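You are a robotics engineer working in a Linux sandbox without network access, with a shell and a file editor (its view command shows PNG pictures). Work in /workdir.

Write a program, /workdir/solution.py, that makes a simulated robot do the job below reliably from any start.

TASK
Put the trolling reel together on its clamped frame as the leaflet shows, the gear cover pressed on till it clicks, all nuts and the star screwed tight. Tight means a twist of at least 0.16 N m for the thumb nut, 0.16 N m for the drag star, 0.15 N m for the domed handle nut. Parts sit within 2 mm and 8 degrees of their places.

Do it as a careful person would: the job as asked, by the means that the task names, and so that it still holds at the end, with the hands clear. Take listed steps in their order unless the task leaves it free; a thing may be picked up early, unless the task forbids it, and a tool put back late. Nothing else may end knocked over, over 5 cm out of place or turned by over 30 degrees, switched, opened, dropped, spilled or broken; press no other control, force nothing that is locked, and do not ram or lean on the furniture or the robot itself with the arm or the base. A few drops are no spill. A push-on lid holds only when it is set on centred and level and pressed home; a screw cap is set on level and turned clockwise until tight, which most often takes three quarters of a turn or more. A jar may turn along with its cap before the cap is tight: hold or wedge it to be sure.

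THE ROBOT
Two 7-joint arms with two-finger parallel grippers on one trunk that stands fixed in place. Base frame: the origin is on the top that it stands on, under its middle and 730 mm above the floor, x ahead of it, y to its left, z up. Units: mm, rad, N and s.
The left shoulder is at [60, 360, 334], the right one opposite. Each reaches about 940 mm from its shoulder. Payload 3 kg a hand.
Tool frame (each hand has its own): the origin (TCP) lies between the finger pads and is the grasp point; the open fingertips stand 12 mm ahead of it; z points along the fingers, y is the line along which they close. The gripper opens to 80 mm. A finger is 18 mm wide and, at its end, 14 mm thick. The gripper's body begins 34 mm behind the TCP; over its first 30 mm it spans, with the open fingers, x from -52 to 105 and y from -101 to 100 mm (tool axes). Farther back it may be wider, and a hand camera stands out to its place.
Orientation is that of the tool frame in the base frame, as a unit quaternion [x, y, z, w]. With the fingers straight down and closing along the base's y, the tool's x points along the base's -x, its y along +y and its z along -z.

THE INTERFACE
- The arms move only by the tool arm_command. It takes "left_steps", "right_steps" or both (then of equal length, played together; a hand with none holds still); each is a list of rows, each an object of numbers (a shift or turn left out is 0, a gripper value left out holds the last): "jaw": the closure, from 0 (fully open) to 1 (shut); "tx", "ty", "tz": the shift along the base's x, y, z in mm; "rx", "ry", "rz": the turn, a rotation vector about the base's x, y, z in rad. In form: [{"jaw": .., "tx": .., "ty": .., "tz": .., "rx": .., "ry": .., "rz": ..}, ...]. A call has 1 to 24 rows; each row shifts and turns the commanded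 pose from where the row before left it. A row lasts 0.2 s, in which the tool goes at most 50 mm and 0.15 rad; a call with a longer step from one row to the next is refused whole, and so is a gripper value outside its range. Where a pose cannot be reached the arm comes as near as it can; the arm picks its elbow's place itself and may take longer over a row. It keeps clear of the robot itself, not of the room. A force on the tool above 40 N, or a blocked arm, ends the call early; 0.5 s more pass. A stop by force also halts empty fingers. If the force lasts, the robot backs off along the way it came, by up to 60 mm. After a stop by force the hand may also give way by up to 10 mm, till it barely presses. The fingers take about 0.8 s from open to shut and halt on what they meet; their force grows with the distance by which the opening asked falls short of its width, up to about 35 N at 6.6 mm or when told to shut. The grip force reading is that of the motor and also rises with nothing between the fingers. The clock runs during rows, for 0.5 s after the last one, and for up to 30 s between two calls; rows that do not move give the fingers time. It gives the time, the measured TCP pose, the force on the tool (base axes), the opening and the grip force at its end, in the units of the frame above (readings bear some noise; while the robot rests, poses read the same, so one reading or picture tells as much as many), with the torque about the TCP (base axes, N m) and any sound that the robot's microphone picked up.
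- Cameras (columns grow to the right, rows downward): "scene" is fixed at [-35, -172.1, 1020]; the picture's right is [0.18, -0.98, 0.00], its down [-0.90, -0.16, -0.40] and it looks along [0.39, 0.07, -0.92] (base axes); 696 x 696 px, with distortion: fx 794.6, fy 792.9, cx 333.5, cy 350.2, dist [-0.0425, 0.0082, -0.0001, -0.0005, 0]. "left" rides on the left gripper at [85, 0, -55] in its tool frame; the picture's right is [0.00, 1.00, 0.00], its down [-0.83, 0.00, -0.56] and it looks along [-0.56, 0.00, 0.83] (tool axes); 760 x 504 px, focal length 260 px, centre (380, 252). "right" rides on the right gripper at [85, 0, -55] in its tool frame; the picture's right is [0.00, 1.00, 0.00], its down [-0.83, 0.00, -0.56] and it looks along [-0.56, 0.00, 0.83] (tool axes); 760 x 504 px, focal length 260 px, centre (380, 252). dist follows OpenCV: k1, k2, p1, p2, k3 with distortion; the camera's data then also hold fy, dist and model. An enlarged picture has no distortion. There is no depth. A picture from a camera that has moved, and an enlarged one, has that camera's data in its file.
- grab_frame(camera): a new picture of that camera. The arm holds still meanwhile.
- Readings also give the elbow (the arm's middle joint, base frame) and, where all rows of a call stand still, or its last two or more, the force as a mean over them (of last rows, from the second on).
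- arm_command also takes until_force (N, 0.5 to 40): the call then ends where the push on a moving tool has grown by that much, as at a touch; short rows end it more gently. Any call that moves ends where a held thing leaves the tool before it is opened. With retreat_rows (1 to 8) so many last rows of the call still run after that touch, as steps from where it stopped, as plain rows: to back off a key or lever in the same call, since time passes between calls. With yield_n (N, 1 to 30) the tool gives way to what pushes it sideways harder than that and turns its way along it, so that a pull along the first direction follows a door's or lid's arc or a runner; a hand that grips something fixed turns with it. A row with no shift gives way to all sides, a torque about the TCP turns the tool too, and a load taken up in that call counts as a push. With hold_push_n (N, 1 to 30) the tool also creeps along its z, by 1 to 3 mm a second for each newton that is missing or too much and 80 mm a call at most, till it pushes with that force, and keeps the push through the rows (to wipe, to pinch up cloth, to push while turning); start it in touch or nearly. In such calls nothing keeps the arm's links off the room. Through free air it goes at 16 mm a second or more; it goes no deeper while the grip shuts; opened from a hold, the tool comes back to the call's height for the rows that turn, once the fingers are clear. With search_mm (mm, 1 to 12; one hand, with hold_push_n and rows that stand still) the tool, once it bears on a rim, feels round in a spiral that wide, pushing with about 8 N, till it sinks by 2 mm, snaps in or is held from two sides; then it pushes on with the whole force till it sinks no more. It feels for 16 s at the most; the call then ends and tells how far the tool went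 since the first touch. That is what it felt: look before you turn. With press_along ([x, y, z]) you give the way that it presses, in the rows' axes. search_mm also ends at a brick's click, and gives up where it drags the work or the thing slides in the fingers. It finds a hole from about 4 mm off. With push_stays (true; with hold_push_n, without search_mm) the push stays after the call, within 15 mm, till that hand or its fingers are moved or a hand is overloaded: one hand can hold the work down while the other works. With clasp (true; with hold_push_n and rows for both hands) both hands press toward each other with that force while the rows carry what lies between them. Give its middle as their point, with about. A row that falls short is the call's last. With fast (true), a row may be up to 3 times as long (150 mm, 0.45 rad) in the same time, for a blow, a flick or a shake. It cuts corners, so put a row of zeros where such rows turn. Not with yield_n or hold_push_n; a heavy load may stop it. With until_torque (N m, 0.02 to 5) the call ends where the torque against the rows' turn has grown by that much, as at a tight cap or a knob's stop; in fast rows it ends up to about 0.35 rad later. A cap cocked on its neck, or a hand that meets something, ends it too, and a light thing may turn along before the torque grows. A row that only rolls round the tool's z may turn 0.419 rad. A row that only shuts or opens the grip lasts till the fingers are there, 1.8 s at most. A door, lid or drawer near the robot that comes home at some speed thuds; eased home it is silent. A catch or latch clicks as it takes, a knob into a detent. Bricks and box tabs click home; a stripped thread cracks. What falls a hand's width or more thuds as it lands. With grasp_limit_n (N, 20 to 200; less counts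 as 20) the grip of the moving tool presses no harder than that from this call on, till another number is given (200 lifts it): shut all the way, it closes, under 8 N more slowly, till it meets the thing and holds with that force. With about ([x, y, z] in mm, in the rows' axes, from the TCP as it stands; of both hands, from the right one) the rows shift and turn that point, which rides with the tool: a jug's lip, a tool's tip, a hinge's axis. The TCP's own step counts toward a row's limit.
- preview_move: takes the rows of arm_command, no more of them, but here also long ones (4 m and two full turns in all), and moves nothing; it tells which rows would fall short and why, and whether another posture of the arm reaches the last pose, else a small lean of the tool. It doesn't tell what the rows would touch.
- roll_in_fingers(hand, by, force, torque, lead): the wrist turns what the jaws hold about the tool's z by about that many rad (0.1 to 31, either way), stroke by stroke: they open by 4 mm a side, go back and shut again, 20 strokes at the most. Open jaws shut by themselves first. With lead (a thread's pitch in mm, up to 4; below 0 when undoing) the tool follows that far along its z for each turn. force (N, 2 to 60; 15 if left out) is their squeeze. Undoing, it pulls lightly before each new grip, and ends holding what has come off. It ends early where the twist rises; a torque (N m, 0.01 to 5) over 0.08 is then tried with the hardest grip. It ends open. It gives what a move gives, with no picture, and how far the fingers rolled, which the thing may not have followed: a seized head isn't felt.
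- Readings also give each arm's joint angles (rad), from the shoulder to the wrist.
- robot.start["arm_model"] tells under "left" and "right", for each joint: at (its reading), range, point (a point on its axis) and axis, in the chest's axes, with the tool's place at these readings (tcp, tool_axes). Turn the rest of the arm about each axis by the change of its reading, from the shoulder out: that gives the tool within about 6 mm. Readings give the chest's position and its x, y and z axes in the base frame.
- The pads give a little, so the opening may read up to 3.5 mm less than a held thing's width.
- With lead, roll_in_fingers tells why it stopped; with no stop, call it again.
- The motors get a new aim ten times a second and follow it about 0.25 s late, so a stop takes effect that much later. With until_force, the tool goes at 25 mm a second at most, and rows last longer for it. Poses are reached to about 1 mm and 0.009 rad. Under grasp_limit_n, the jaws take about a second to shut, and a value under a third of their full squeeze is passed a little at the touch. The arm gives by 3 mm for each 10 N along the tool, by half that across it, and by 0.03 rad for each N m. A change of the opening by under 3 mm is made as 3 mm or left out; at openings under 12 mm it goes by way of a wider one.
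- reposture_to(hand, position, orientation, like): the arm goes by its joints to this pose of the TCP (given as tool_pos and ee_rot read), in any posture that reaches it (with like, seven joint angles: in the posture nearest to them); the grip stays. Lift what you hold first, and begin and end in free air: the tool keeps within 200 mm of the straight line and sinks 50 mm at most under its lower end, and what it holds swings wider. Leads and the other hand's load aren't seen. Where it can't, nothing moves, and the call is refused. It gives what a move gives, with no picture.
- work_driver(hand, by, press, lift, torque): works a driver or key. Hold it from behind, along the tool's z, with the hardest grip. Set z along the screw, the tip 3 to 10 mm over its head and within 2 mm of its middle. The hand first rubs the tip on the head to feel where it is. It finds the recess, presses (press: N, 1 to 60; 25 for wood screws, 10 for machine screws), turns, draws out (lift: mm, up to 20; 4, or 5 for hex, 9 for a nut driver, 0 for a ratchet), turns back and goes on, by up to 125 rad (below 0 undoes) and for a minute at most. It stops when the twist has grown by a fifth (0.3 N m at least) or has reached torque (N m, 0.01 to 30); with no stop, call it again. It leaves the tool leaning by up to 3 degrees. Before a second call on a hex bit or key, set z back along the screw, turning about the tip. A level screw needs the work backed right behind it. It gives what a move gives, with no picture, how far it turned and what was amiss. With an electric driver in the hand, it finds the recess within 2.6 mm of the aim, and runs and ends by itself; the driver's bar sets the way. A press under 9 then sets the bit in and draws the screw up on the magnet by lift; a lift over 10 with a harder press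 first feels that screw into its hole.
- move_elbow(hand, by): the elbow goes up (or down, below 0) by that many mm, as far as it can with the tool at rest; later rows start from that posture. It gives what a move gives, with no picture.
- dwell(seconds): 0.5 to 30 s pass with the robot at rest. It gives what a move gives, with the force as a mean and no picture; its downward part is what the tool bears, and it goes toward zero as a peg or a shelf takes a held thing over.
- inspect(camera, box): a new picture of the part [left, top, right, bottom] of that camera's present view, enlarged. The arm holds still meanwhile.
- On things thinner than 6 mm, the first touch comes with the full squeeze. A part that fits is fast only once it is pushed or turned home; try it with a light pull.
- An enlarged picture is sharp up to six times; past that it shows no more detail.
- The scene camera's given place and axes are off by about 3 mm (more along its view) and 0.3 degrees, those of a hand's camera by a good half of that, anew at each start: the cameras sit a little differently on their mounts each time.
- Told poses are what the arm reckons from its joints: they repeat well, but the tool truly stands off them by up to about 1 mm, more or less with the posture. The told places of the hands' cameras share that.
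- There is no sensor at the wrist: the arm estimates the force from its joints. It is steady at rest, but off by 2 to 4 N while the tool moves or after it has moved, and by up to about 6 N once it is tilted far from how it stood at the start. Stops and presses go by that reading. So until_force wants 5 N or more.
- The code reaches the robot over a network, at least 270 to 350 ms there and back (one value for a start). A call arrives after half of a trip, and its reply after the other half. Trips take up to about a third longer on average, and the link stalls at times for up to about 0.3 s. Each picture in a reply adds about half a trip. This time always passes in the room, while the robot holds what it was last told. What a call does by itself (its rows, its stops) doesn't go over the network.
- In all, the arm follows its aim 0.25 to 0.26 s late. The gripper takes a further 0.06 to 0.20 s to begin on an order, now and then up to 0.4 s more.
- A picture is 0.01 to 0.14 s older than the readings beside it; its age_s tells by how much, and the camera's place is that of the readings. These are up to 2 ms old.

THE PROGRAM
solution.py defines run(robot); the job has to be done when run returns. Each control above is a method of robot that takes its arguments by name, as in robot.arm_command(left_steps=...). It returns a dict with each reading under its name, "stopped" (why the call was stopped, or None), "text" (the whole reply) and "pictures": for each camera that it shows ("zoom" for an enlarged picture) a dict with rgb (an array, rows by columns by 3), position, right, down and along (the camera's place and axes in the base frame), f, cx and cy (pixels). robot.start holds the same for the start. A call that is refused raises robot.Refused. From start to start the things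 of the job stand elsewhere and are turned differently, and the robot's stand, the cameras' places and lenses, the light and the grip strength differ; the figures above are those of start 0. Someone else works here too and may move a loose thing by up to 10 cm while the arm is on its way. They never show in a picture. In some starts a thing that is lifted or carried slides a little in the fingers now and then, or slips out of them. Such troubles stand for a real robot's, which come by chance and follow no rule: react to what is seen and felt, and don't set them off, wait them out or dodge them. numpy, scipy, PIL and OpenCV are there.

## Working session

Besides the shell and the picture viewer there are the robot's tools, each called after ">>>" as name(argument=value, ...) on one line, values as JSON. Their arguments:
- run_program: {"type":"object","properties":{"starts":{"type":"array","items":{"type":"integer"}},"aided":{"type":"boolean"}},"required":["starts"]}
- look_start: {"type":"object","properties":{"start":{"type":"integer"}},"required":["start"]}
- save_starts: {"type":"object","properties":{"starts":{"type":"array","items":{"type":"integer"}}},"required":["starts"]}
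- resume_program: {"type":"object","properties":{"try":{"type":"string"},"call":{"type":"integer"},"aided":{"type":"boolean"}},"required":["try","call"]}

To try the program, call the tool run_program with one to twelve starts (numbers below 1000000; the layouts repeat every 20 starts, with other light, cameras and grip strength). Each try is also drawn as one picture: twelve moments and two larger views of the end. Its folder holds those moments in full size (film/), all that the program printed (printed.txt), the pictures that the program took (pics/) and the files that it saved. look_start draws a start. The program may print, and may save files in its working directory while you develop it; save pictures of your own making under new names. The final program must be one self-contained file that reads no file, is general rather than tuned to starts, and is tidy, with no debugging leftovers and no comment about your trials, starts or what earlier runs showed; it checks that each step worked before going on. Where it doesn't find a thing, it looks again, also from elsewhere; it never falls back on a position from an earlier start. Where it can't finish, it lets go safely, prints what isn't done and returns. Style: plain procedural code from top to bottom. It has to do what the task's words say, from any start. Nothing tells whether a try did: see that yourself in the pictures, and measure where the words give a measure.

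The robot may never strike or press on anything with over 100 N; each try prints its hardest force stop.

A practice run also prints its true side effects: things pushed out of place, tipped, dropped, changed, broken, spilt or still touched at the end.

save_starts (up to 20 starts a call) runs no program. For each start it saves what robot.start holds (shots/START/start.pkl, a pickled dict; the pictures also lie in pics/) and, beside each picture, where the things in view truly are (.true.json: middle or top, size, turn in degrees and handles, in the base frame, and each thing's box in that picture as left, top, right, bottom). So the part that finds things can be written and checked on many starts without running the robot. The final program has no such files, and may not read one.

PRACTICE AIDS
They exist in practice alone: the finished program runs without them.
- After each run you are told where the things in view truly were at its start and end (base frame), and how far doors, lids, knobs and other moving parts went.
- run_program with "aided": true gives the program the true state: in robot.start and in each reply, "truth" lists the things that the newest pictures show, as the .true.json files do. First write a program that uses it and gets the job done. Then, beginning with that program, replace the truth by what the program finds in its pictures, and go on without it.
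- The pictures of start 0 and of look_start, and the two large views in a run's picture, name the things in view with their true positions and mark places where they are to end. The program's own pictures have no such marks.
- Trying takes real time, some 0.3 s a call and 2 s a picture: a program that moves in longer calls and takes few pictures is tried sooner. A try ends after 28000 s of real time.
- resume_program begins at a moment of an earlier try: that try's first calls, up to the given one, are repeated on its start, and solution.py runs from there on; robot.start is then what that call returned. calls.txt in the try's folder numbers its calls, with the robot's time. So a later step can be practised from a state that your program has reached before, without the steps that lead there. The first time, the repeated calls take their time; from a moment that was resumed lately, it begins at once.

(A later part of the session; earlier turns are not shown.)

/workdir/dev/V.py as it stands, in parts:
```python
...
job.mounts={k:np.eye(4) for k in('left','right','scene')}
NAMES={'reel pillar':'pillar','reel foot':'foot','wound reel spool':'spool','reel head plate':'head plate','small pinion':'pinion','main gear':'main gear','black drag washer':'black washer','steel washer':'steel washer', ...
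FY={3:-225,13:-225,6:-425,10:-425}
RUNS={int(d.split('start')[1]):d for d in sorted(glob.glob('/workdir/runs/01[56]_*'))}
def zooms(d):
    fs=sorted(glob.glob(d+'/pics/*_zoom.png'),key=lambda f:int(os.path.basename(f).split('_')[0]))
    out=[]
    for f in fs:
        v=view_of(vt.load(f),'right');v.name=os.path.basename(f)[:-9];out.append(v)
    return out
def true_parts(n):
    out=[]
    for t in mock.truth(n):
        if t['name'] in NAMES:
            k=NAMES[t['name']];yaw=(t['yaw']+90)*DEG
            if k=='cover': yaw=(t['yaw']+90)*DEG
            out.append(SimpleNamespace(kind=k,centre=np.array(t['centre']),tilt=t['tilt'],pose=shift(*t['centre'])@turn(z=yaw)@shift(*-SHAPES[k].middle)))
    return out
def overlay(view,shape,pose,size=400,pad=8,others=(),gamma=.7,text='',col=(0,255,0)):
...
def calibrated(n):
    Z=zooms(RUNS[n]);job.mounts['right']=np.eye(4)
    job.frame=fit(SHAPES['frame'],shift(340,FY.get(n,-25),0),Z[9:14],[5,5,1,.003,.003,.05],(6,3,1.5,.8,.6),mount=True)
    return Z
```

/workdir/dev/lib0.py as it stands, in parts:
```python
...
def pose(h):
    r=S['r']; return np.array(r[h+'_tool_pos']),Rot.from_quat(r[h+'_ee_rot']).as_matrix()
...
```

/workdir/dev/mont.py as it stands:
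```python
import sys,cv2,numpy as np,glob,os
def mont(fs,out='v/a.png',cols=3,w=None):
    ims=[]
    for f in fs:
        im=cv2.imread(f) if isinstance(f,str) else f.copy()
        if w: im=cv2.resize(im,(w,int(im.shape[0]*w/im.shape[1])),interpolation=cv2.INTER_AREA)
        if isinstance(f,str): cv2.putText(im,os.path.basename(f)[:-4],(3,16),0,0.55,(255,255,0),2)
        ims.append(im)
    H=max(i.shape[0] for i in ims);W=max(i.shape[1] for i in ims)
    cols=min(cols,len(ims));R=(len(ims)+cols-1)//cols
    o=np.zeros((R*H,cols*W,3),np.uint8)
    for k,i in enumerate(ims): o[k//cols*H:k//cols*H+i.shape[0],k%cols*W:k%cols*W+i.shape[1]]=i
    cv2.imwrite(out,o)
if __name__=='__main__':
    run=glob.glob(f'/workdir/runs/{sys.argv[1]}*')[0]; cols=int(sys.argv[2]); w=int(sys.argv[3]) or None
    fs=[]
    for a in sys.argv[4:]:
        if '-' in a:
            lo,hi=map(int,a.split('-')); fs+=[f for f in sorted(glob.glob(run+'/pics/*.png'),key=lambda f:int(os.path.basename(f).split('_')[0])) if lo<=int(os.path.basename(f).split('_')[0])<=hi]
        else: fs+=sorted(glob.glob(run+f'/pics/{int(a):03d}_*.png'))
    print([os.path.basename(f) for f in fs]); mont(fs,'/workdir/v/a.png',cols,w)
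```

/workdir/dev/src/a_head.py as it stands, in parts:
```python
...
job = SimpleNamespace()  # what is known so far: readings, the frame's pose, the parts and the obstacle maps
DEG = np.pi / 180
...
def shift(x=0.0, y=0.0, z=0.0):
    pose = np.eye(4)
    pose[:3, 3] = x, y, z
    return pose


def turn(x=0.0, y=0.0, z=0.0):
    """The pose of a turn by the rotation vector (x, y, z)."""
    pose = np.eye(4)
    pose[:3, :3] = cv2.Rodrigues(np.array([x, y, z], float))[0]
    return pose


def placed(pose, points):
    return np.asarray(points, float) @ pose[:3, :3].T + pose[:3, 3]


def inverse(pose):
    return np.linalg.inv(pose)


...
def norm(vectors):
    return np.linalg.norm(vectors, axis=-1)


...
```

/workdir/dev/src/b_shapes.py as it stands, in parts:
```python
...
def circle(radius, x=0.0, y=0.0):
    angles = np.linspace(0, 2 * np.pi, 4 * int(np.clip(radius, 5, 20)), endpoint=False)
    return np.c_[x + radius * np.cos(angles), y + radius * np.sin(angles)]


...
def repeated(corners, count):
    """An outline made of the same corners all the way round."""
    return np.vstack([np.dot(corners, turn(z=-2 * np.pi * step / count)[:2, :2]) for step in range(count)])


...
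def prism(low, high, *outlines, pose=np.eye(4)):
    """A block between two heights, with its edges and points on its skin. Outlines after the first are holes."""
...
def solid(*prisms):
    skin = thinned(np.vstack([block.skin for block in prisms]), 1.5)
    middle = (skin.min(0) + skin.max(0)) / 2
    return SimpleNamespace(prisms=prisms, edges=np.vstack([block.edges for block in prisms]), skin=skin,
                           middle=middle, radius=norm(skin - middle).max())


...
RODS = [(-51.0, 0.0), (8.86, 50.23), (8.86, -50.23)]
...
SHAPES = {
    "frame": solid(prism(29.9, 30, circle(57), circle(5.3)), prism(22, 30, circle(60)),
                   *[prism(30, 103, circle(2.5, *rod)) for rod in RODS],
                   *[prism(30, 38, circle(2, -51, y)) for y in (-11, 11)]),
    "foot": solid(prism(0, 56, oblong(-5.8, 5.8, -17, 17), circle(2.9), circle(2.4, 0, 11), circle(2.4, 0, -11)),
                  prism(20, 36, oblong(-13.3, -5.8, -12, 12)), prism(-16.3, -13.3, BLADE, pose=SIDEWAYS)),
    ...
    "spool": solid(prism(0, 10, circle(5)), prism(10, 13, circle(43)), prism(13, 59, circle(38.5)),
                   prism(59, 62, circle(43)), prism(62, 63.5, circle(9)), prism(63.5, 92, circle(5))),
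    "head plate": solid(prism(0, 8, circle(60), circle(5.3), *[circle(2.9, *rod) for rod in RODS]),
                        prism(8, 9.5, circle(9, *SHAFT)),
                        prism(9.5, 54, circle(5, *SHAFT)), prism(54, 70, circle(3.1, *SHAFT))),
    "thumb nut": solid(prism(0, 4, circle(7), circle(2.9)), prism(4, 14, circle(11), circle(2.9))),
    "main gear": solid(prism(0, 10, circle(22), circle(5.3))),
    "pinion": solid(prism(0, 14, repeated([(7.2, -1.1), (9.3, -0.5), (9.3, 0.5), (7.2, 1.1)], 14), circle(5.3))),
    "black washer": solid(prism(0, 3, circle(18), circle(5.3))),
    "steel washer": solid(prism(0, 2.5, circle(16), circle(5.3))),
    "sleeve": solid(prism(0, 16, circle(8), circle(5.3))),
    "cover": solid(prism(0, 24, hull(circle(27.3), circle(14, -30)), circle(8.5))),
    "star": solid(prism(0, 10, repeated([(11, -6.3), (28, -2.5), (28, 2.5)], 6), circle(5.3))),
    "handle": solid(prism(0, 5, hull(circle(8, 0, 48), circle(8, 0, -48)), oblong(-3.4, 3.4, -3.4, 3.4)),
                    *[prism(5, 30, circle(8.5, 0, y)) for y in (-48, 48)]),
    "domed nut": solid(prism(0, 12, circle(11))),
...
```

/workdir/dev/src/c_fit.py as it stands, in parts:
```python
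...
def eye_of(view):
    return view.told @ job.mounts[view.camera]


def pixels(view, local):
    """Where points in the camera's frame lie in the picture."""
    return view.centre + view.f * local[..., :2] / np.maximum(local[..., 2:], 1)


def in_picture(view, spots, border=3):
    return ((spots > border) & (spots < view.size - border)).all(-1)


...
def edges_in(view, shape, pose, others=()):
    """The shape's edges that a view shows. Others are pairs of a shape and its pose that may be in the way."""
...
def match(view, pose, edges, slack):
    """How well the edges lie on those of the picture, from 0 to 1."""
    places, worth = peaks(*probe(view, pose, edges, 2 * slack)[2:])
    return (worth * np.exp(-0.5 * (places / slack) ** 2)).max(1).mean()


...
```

View /workdir/v/a.png

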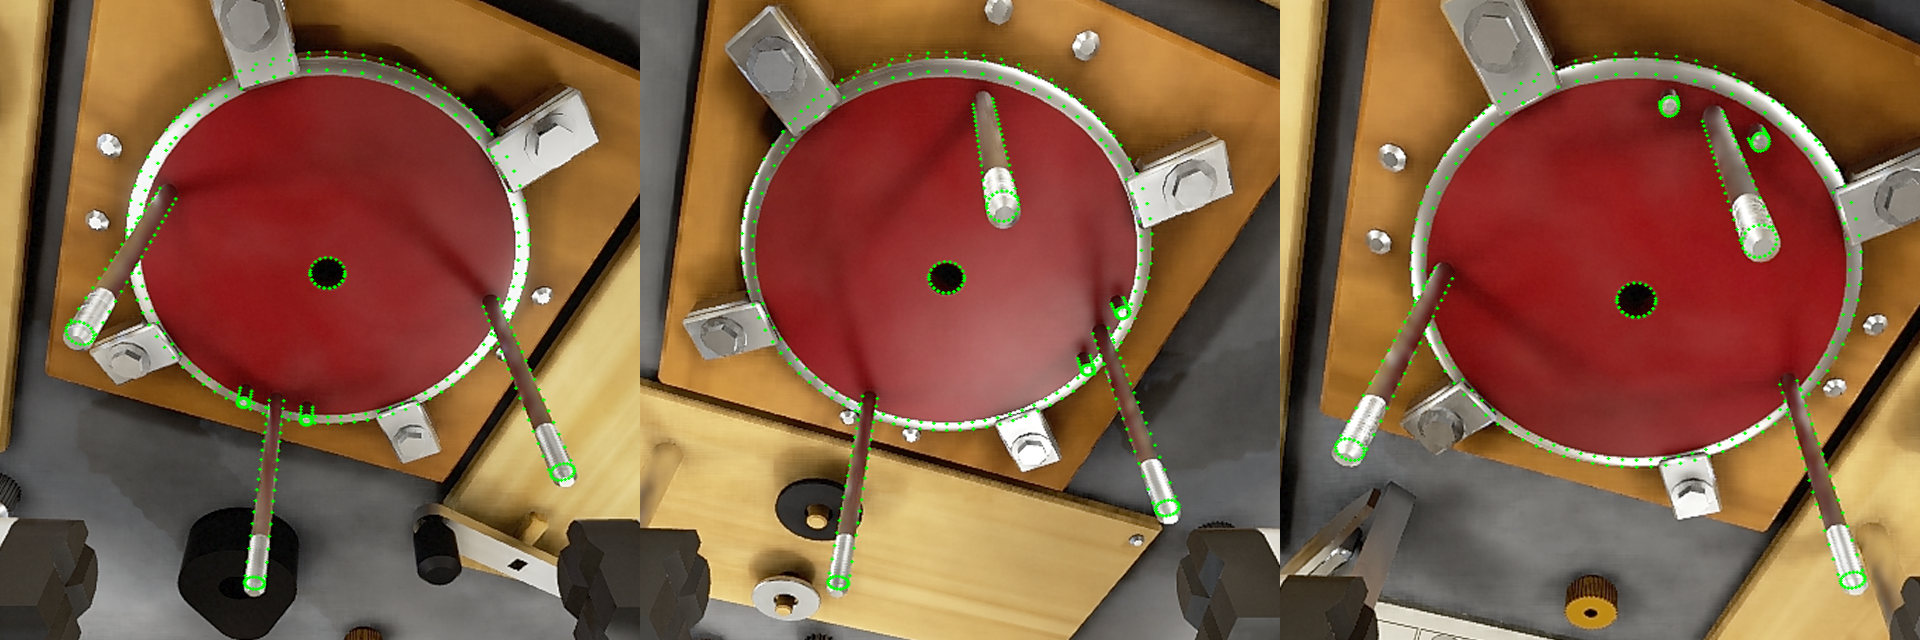

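```bash
cd /workdir/dev; cat > t2.py <<'E'
from V import *
def frame(R=56,top=104,hole=5.3,pin=38,ro=60,zo=26,rr=2.5):
    return solid(prism(29.9, 30, circle(R), circle(hole)),*[prism(30, top, circle(rr, *rod)) for rod in RODS],*[prism(30, pin, circle(2, -51, y)) for y in (-11, 11)])
D={n:zooms(RUNS[n])[9:14] for n in (2,9,11,16)}
def ev(**k):
    s=frame(**k);out=[];xy=[]
    for n,Z in D.items():
        job.mounts['right']=np.eye(4)
        p=fit(s,shift(340,-25,0),Z,[5,5,1,.003,.003,.05],(5,2,1,.6),mount=True)
        out.append(np.mean([match(v,p,edges_in(v,s,p),.25) for v in Z]));xy+=list(p[:3,3])
    print(k,'%.3f'%np.mean(out),np.array(xy))
for R in(55.5,56,56.5): ev(R=R)
for t in(103,105,106): ev(top=t)
for t in(37,39): ev(pin=t)
for t in(2.3,2.7): ev(rr=t)
for n in (2,9,11,16): print(n,[(p.kind,p.centre) for p in true_parts(n) if p.kind in('main gear','black washer','star')])
E
python3 t2.py
```

```text
{'R': 55.5} 0.642 [339.85 -26.73   0.09 339.43 -26.51  -0.2  339.45 -22.41  -0.15 340.25 -26.35   0.68]
{'R': 56} 0.664 [339.85 -26.72  -0.14 339.39 -26.52  -0.41 339.4  -22.35  -0.35 340.2  -26.36   0.48]
{'R': 56.5} 0.545 [339.83 -26.72  -0.32 339.43 -26.45  -0.48 339.48 -22.43  -0.48 340.15 -26.2    0.31]
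{'top': 103} 0.650 [339.86 -26.71  -0.13 339.39 -26.51  -0.42 339.4  -22.34  -0.37 340.18 -26.37   0.49]
{'top': 105} 0.674 [339.86 -26.7   -0.13 339.4  -26.52  -0.42 339.41 -22.31  -0.38 340.19 -26.33   0.41]
{'top': 106} 0.631 [339.87 -26.68  -0.14 339.42 -26.51  -0.38 339.41 -22.31  -0.38 340.2  -26.35   0.47]
{'pin': 37} 0.696 [339.84 -26.72  -0.12 339.39 -26.52  -0.42 339.4  -22.34  -0.35 340.2  -26.35   0.48]
{'pin': 39} 0.650 [339.83 -26.72  -0.11 339.37 -26.53  -0.4  339.38 -22.35  -0.35 340.18 -26.36   0.49]
{'rr': 2.3} 0.619 [339.85 -26.69  -0.15 339.42 -26.54  -0.41 339.44 -22.36  -0.39 340.2  -26.38   0.52]
{'rr': 2.7} 0.645 [339.86 -26.71  -0.11 339.41 -26.54  -0.44 339.42 -22.34  -0.37 340.19 -26.36   0.48]
2 [('main gear', array([ 330., -347.,   19.])), ('black washer', array([350., 100.,  19.])), ('star', array([ 330., -260.,   19.]))]
9 [('main gear', array([ 330., -347.,   19.])), ('black washer', array([350., 100.,  19.])), ('star', array([ 330., -260.,   19.]))]
11 [('main gear', array([ 330., -347.,   19.])), ('black washer', array([350., 100.,  19.])), ('star', array([ 330., -260.,   19.]))]
16 [('main gear', array([ 330., -347.,   19.])), ('black washer', array([350., 100.,  19.])), ('star', array([ 330., -260.,   19.]))]
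```

```bash
cd /workdir/dev; sed -i 's/prism(29.9, 30, circle(57), circle(5.3)), prism(22, 30, circle(60)),/prism(29.9, 30, circle(55.8), circle(5.3)),/; s/prism(30, 103, circle(2.5, \*rod))/prism(30, 104.6, circle(2.5, *rod))/; s/prism(30, 38, circle(2, -51, y))/prism(30, 37, circle(2, -51, y))/' src/b_shapes.py
cat >> V.py <<'E'
def sees(v,p,minpx=0):
    l=placed(inverse(eye_of(v)),p);return l[2]>0 and in_picture(v,pixels(v,l),20) and v.f/l[2]>minpx
E
cat > t3.py <<'E'
from V import *
for n in (2,9,11,16,12):
    Z=calibrated(n);print(n,job.frame[:3,3])
    for p in true_parts(n):
        if p.tilt or p.kind not in('main gear','black washer','thumb nut','sleeve','steel washer','cover'): continue
        vs=[v for v in Z if sees(v,p.centre)]
        q=fit(SHAPES[p.kind],p.pose,vs,[5,5,2,.01,.01,.1],(4,2,1,.6))
        print('  ',p.kind,p.centre,len(vs),q[:3,3]-p.pose[:3,3])
E
python3 t3.py; ls ../runs/016_start11; head -c 600 ../runs/016_start11/calls.txt
```

```text
2 [339.85 -26.7   -0.05]
   main gear [ 330. -347.   19.] 3 [-0.35 -1.57 -1.08]
   black washer [350. 100.  19.] 11 [-0.18 -1.55 -0.89]
   steel washer [283. 106.   9.] 8 [-0.41 -1.4  -0.22]
   sleeve [ 248. -313.   16.] 5 [-0.03 -1.56  0.15]
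   thumb nut [454. -45.   7.] 7 [ 0.31 -1.48 -0.35]
   thumb nut [ 179. -107.    7.] 9 [-0.43 -1.05  0.01]
   thumb nut [493. -89.   7.] 6 [-0.45 -1.45  0.17]
   cover [ 334. -171.   20.] 8 [ 0.29 -1.33 -0.17]
9 [339.4  -26.52  -0.37]
   main gear [ 330. -347.   19.] 3 [-0.95 -1.38 -1.13]
   black washer [350. 100.  19.] 10 [-0.81 -1.24 -1.17]
   steel washer [350. 165.  18.] 9 [-0.67 -1.08 -0.57]
   sleeve [ 319. -190.   16.] 9 [-0.02 -1.69 -0.83]
   thumb nut [492.  11.   7.] 6 [-0.57 -1.8  -0.43]
   thumb nut [ 118. -127.    7.] 4 [-0.62 -1.23 -1.31]
   cover [162. -46.  12.] 6 [-0.37 -1.16 -0.57]
11 [339.42 -22.34  -0.28]
   main gear [ 330. -347.   19.] 4 [-0.24  1.72 -1.43]
   black washer [350. 100.  19.] 12 [-0.71  2.5  -0.83]
   steel washer [288. 153.   9.] 7 [-0.76  2.31  0.17]
   sleeve [221.  -8.   8.] 9 [-0.63  2.35 -0.34]
   thumb nut [262. 228.   7.] 4 [-0.4   2.65 -0.56]
   thumb nut [ 66. 110.   7.] 4 [-1.32  2.53 -0.26]
   thumb nut [464.  98.  15.] 7 [-0.73  2.69 -0.09]
   cover [108. -27.  12.] 6 [-0.65  2.43 -0.1 ]
16 [340.2  -26.34   0.51]
   main gear [ 330. -347.   19.] 2 [-0.28 -0.29  1.1 ]
   black washer [350. 100.  19.] 11 [ 0.3  -1.37 -0.11]
   steel washer [350. 165.  18.] 9 [ 0.44 -1.44  0.56]
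   thumb nut [293. 272.  15.] 2 [ 0.31 -1.54  0.52]
   thumb nut [460. -64.   7.] 6 [ 0.1  -1.61  0.23]
   cover [167.  13.  12.] 5 [ 0.61 -1.92  0.92]
12 [339.34 -23.14   0.29]
   main gear [ 330. -347.   19.] 4 [-0.52  1.01 -0.23]
   black washer [350. 100.  19.] 9 [-0.88  1.99 -0.36]
   steel washer [287. 133.   9.] 7 [-1.23  2.63  0.01]
   sleeve [ 344. -148.   16.] 5 [-0.11  1.67 -0.15]
   thumb nut [371. 228.   7.] 8 [-0.66  2.21  0.52]
   thumb nut [562. 178.   7.] 5 [-0.87  2.16  0.21]
   thumb nut [101. 137.   7.] 2 [-0.85  1.59  0.14]
   cover [  54. -169.   12.] 4 [-0.94  1.83 -0.55]
calls.txt
film
film.png
pics
printed.txt
solution.py
1 3.8 s reposture_to
2 6.7 s reposture_to
3 7.0 s inspect
4 9.5 s reposture_to
5 9.8 s inspect
6 12.6 s reposture_to
7 12.9 s inspect
8 15.6 s reposture_to
9 15.9 s inspect
10 19.1 s reposture_to
11 19.4 s inspect
12 22.3 s reposture_to
13 22.6 s inspect
14 25.5 s reposture_to
15 25.8 s inspect
16 29.3 s reposture_to
17 29.6 s inspect
18 33.1 s reposture_to
19 33.4 s inspect
20 38.2 s reposture_to
21 38.5 s inspect
22 43.5 s reposture_to
23 43.8 s inspect
24 45.4 s reposture_to
25 45.7 s inspect
26 49.2 s reposture_to
27 49.5 s inspect
28 52.9 s reposture_to
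29 53.2 s inspect
30 53.7 s grab_fr
```

```bash
cd /workdir/dev; cat >> V.py <<'E'
def closeups(Z,p):
    """close-up views aimed at a true part"""
    out=[]
    for v in Z[14:]:
        l=placed(inverse(eye_of(v)),p.centre);u=pixels(v,l)
        if l[2]>0 and norm((u-v.size/2)/v.size)<.13: out.append(v)
    return out
def fit_true(p,vs,shape=None):
    s=shape or SHAPES[p.kind];q=shift(*(job.frame[:3,3]-[340,round((job.frame[1,3]+25)/200)*200-25,0]))@p.pose
    opts=[q]
    if p.kind=='pinion': opts=[q@turn(z=a*DEG) for a in(0,6.4,12.8,19.2)]
    if p.kind in('cover',): opts=[q,shift(*placed(q,s.middle))@turn(z=np.pi)@shift(*-placed(q,s.middle))@q]
    if p.kind=='star': opts=[q,q@turn(z=np.pi/6)]
    r=[fit(s,o,vs,[2,2,1,.003,.003,.05],(2,1,.5)) for o in opts]
    sc=[np.mean([match(v,o,edges_in(v,s,o),.3) for v in vs]) for o in r]
    return r[np.argmax(sc)],max(sc)
E
cat > t4.py <<'E'
from V import *
want=sys.argv[1].split(',');per=int(sys.argv[2]);size=int(sys.argv[3]);ims={k:[] for k in want}
for n in (9,2,11,16,12,5,17,13,6,10):
    if all(len(v)>=2*per for v in ims.values()): break
    Z=calibrated(n)
    for p in true_parts(n):
        if p.tilt or p.kind not in want or len(ims[p.kind])>=2*per: continue
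        vs=closeups(Z,p)
        if len(vs)<2: continue
        q,sc=fit_true(p,vs)
        ims[p.kind]+=[overlay(v,SHAPES[p.kind],q,size,text=f'{n} {p.kind} {sc:.2f}') for v in vs[:2]]
mont([i for v in ims.values() for i in v],'/workdir/v/a.png',1920//size)
print({k:len(v) for k,v in ims.items()})
E
python3 t4.py 'foot,spool,head plate,cover,star,handle' 1 480
```

```text
{'foot': 2, 'spool': 2, 'head plate': 0, 'cover': 2, 'star': 2, 'handle': 2}
```

View /workdir/v/a.png

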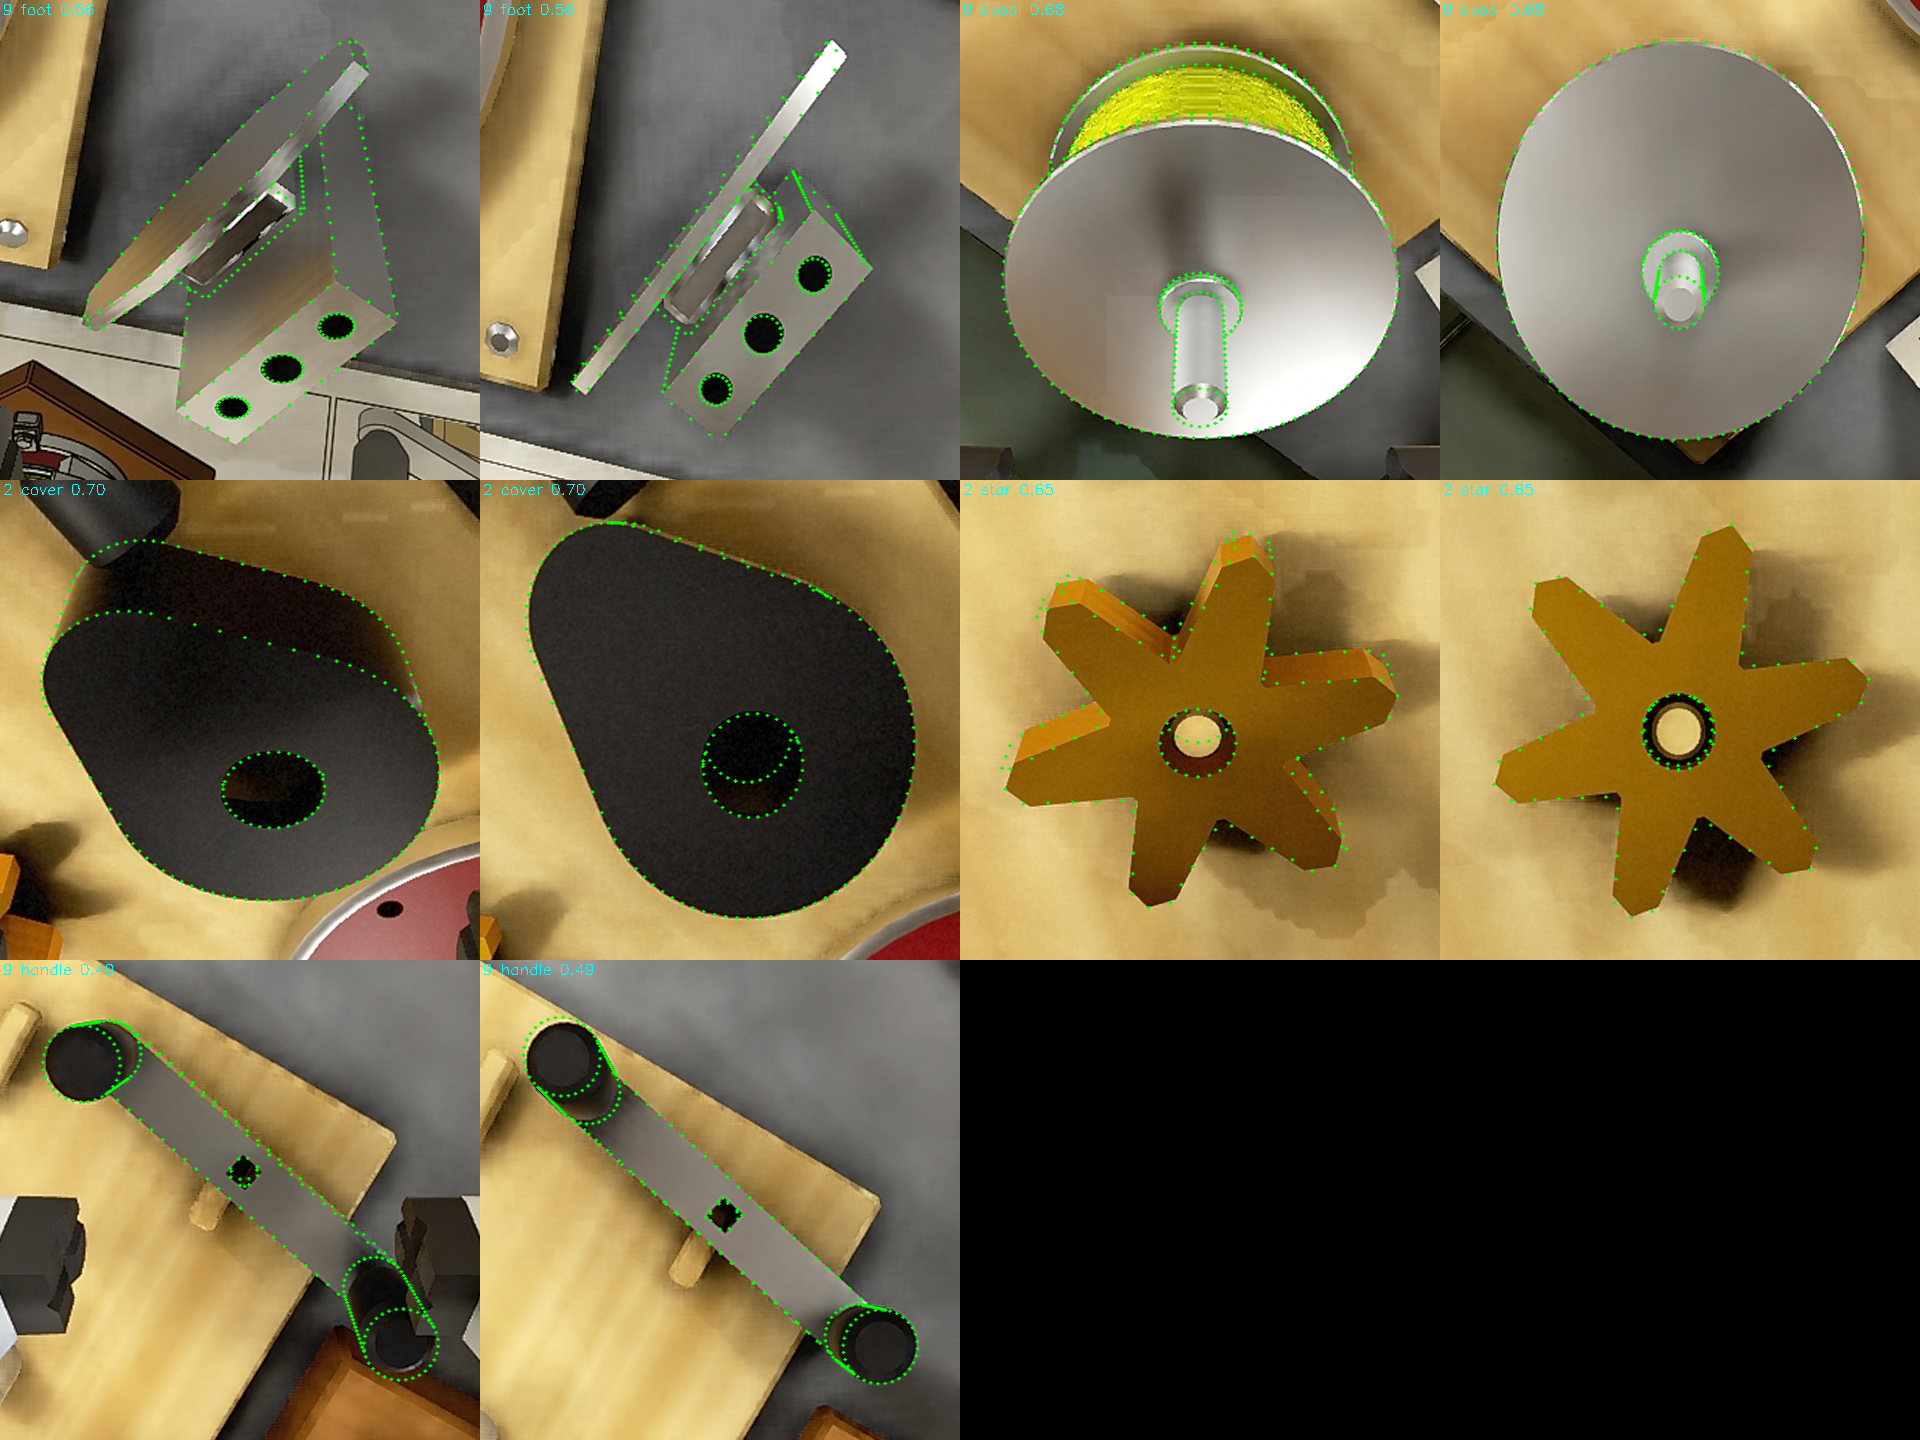

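```bash
cd /workdir/dev; python3 t4.py 'thumb nut,pinion,sleeve,domed nut,main gear,pillar,steel washer,black washer' 1 480
```

```text
{'thumb nut': 2, 'pinion': 2, 'sleeve': 2, 'domed nut': 0, 'main gear': 2, 'pillar': 2, 'steel washer': 2, 'black washer': 2}
```

View /workdir/v/a.png

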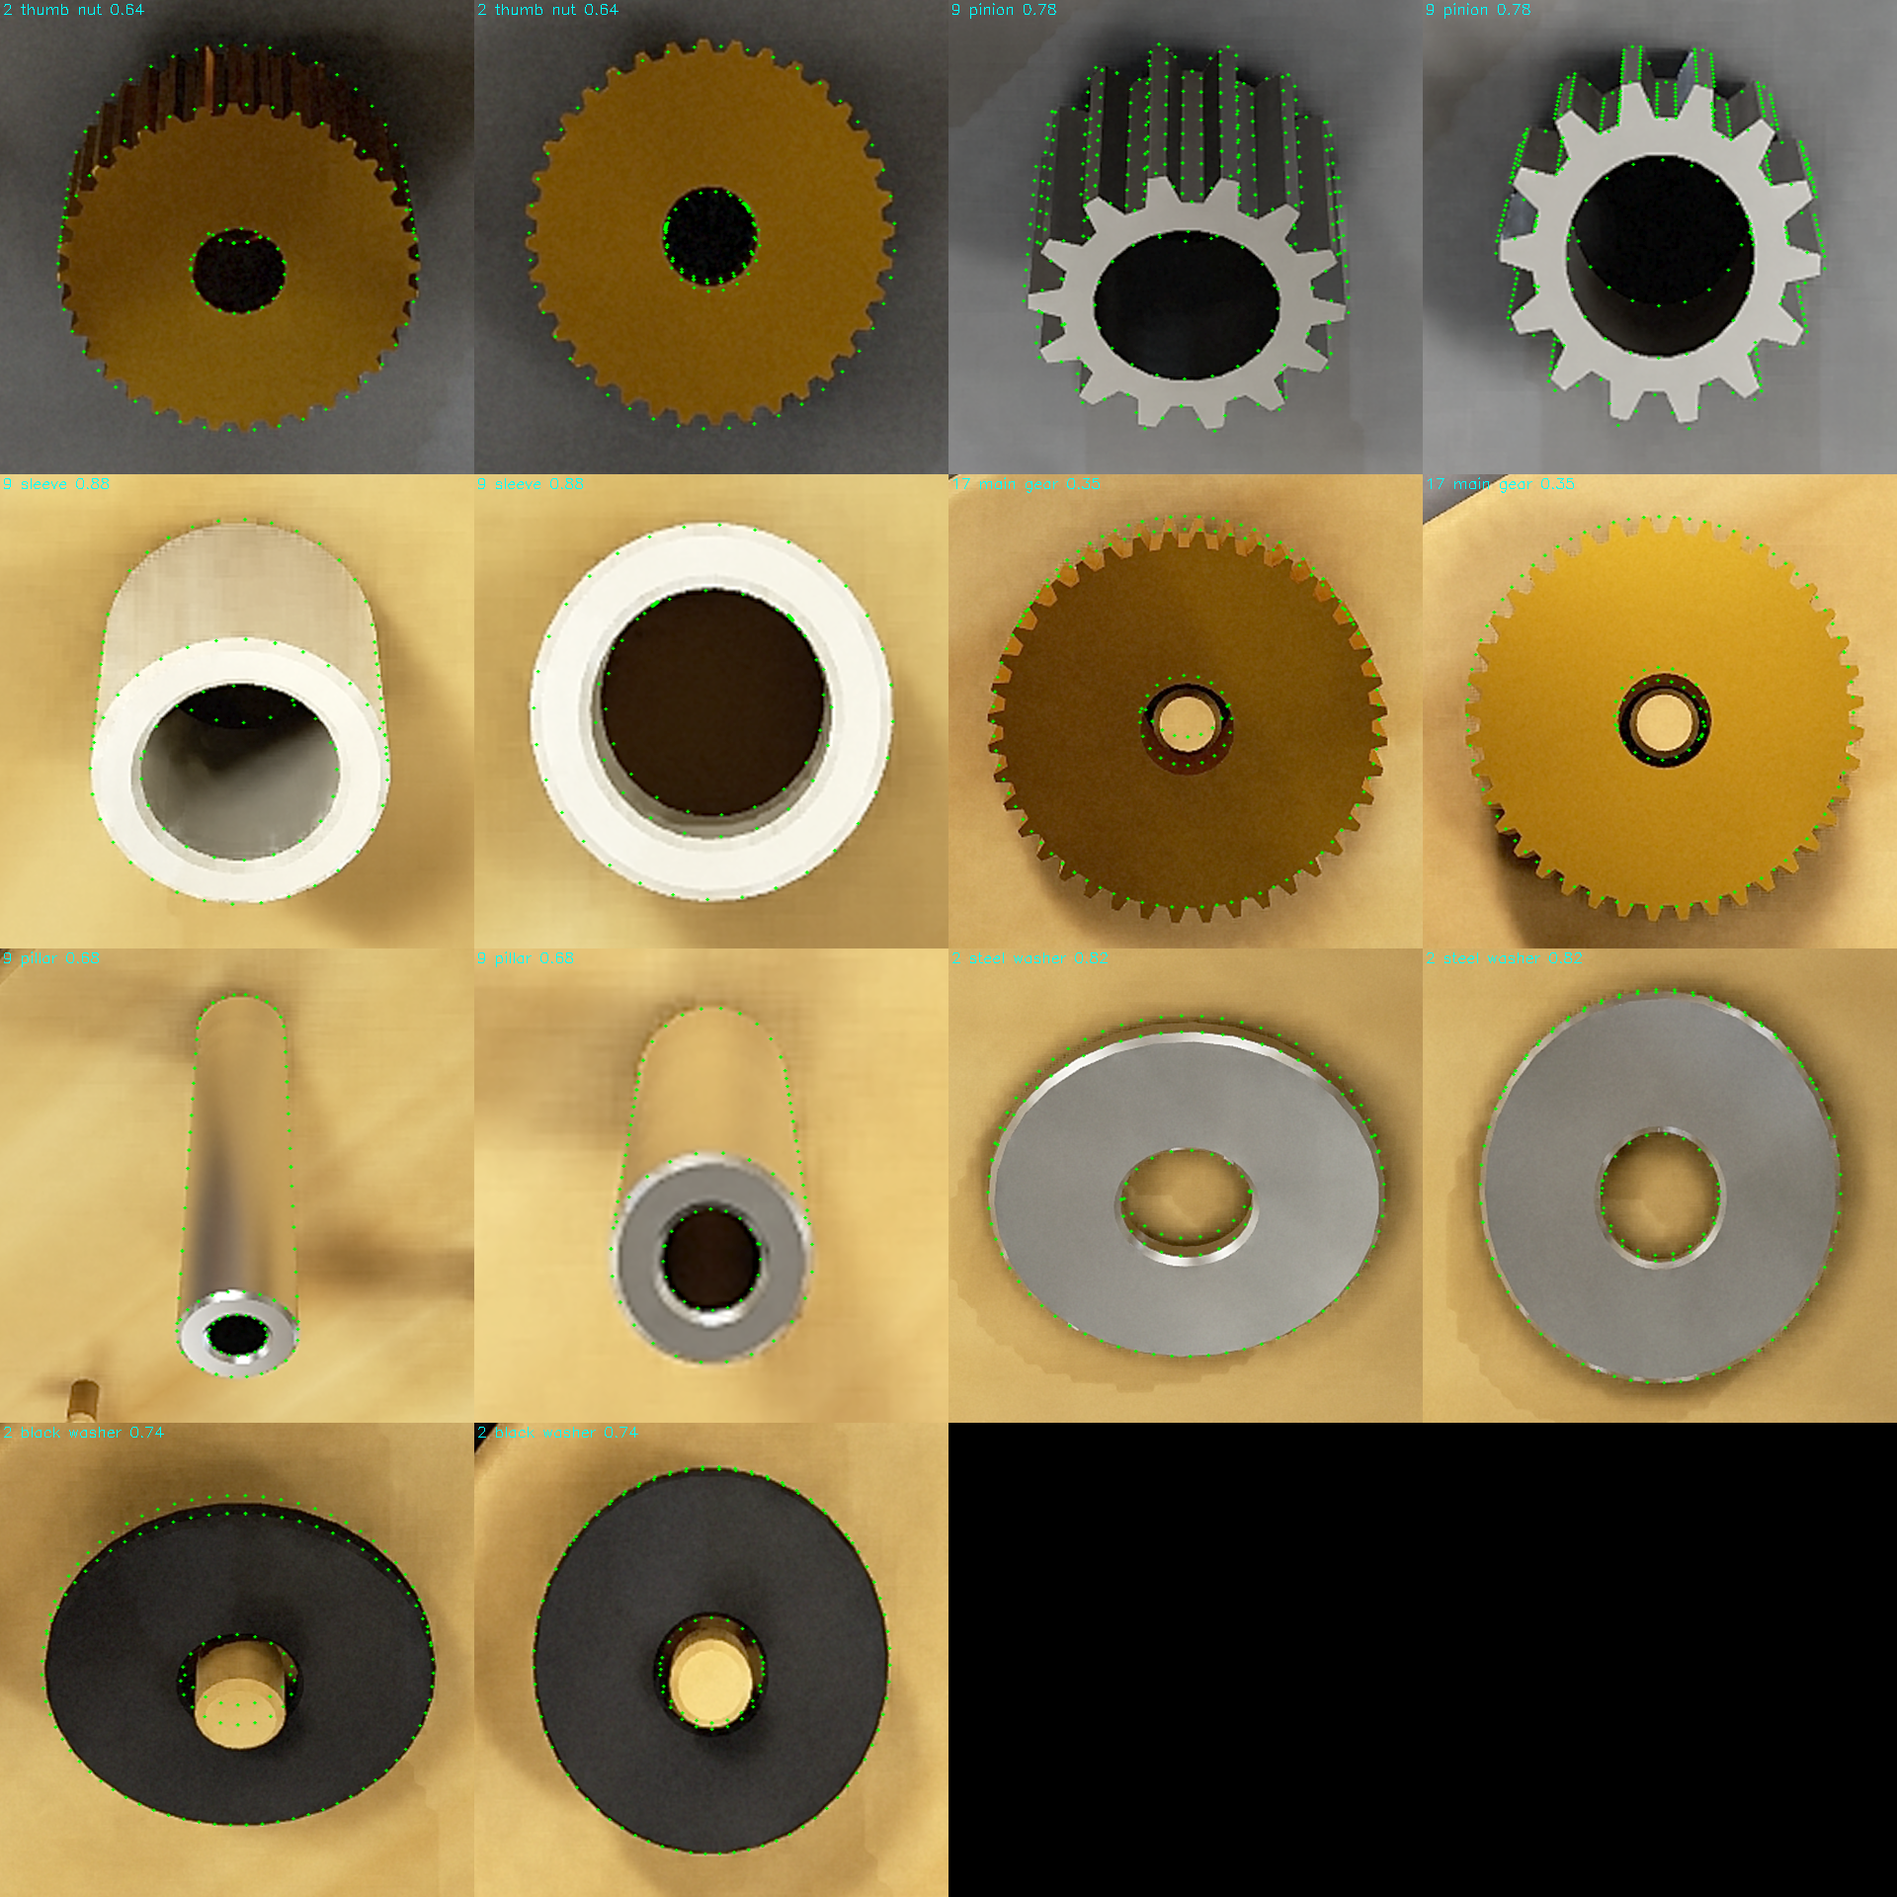

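```bash
cd /workdir/dev; python3 - <<'E'
s=open('src/b_shapes.py').read()
s=s.replace('''solid(prism(0, 4, circle(7), circle(2.9)), prism(4, 14, circle(11), circle(2.9))),''','''solid(prism(0, 4, circle(7)), prism(4, 14, circle(10.7), circle(2.9))),''')
s=s.replace('''prism(0, 10, circle(22), circle(5.3))''','''prism(0, 10, repeated([(21, -0.9), (22.7, -0.45), (22.7, 0.45), (21, 0.9)], 42), circle(5.3))''')
s=s.replace('''repeated([(7.2, -1.1), (9.3, -0.5), (9.3, 0.5), (7.2, 1.1)], 14)''','''repeated([(7.2, -0.95), (9, -0.5), (9, 0.5), (7.2, 0.95)], 14)''')
s=s.replace('''repeated([(11, -6.3), (28, -2.5), (28, 2.5)], 6)''','''repeated([(10.8, -6), (25.5, -3), (28, 0), (25.5, 3)], 6)''')
s=s.replace('''prism(0, 3, circle(18), circle(5.3))''','''prism(0, 2.5, circle(18), circle(5.5))''').replace('''prism(0, 2.5, circle(16), circle(5.3))''','''prism(0, 2.5, circle(16), circle(5.5))''')
s=s.replace('''prism(5, 30, circle(8.5, 0, y))''','''prism(5, 28, circle(8.5, 0, y))''').replace('prism(63.5, 92, circle(5))','prism(63.5, 91, circle(5))')
s=s.replace('''prism(0, 8, circle(60), circle(5.3), *[circle(2.9, *rod) for rod in RODS]),''','''prism(0, 7.9, circle(60)), prism(7.9, 8, circle(55.8), circle(5.3), *[circle(2.9, *rod) for rod in RODS]),''')
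open('src/b_shapes.py','w').write(s)
E
cat > t5.py <<'E'
from V import *
print([n for n in range(20) if any(p.kind=='domed nut' for p in true_parts(n))])
ims=[]
for n,xy in ((9,(180,62)),):
    Z=calibrated(n)
    s=SHAPES['domed nut'];vs=[v for v in Z if sees(v,[*xy,8])];vs.sort(key=lambda v:norm(v.told[:3,3]-[*xy,8])/v.f)
    q=fit(s,shift(*xy,0),vs,[8,8,.3,.003,.003,.05],(10,6,3,1.5));print(q[:3,3],len(vs))
    ims+=[overlay(v,s,q,480,pad=12) for v in vs[:4]]
for n in (9,2,11,12,5):
    Z=calibrated(n)
    for p in true_parts(n):
        if p.kind=='head plate' and len(ims)<8:
            vs=[v for v in Z if sees(v,p.centre)];vs.sort(key=lambda v:norm(v.told[:3,3]-p.centre)/v.f)
            q,sc=fit_true(p,vs[:4]);print(n,q[:3,3],sc)
            ims+=[overlay(v,SHAPES[p.kind],q,480,pad=0) for v in vs[:2]]
mont(ims,'/workdir/v/a.png',4)
E
python3 t5.py
```

```text
[10, 16]
[183.35  65.77   0.05] 7
9 [ 444.07 -194.3     7.3 ] 0.528436904792614
2 [ 447.88 -187.06    7.68] 0.541122997699947
```

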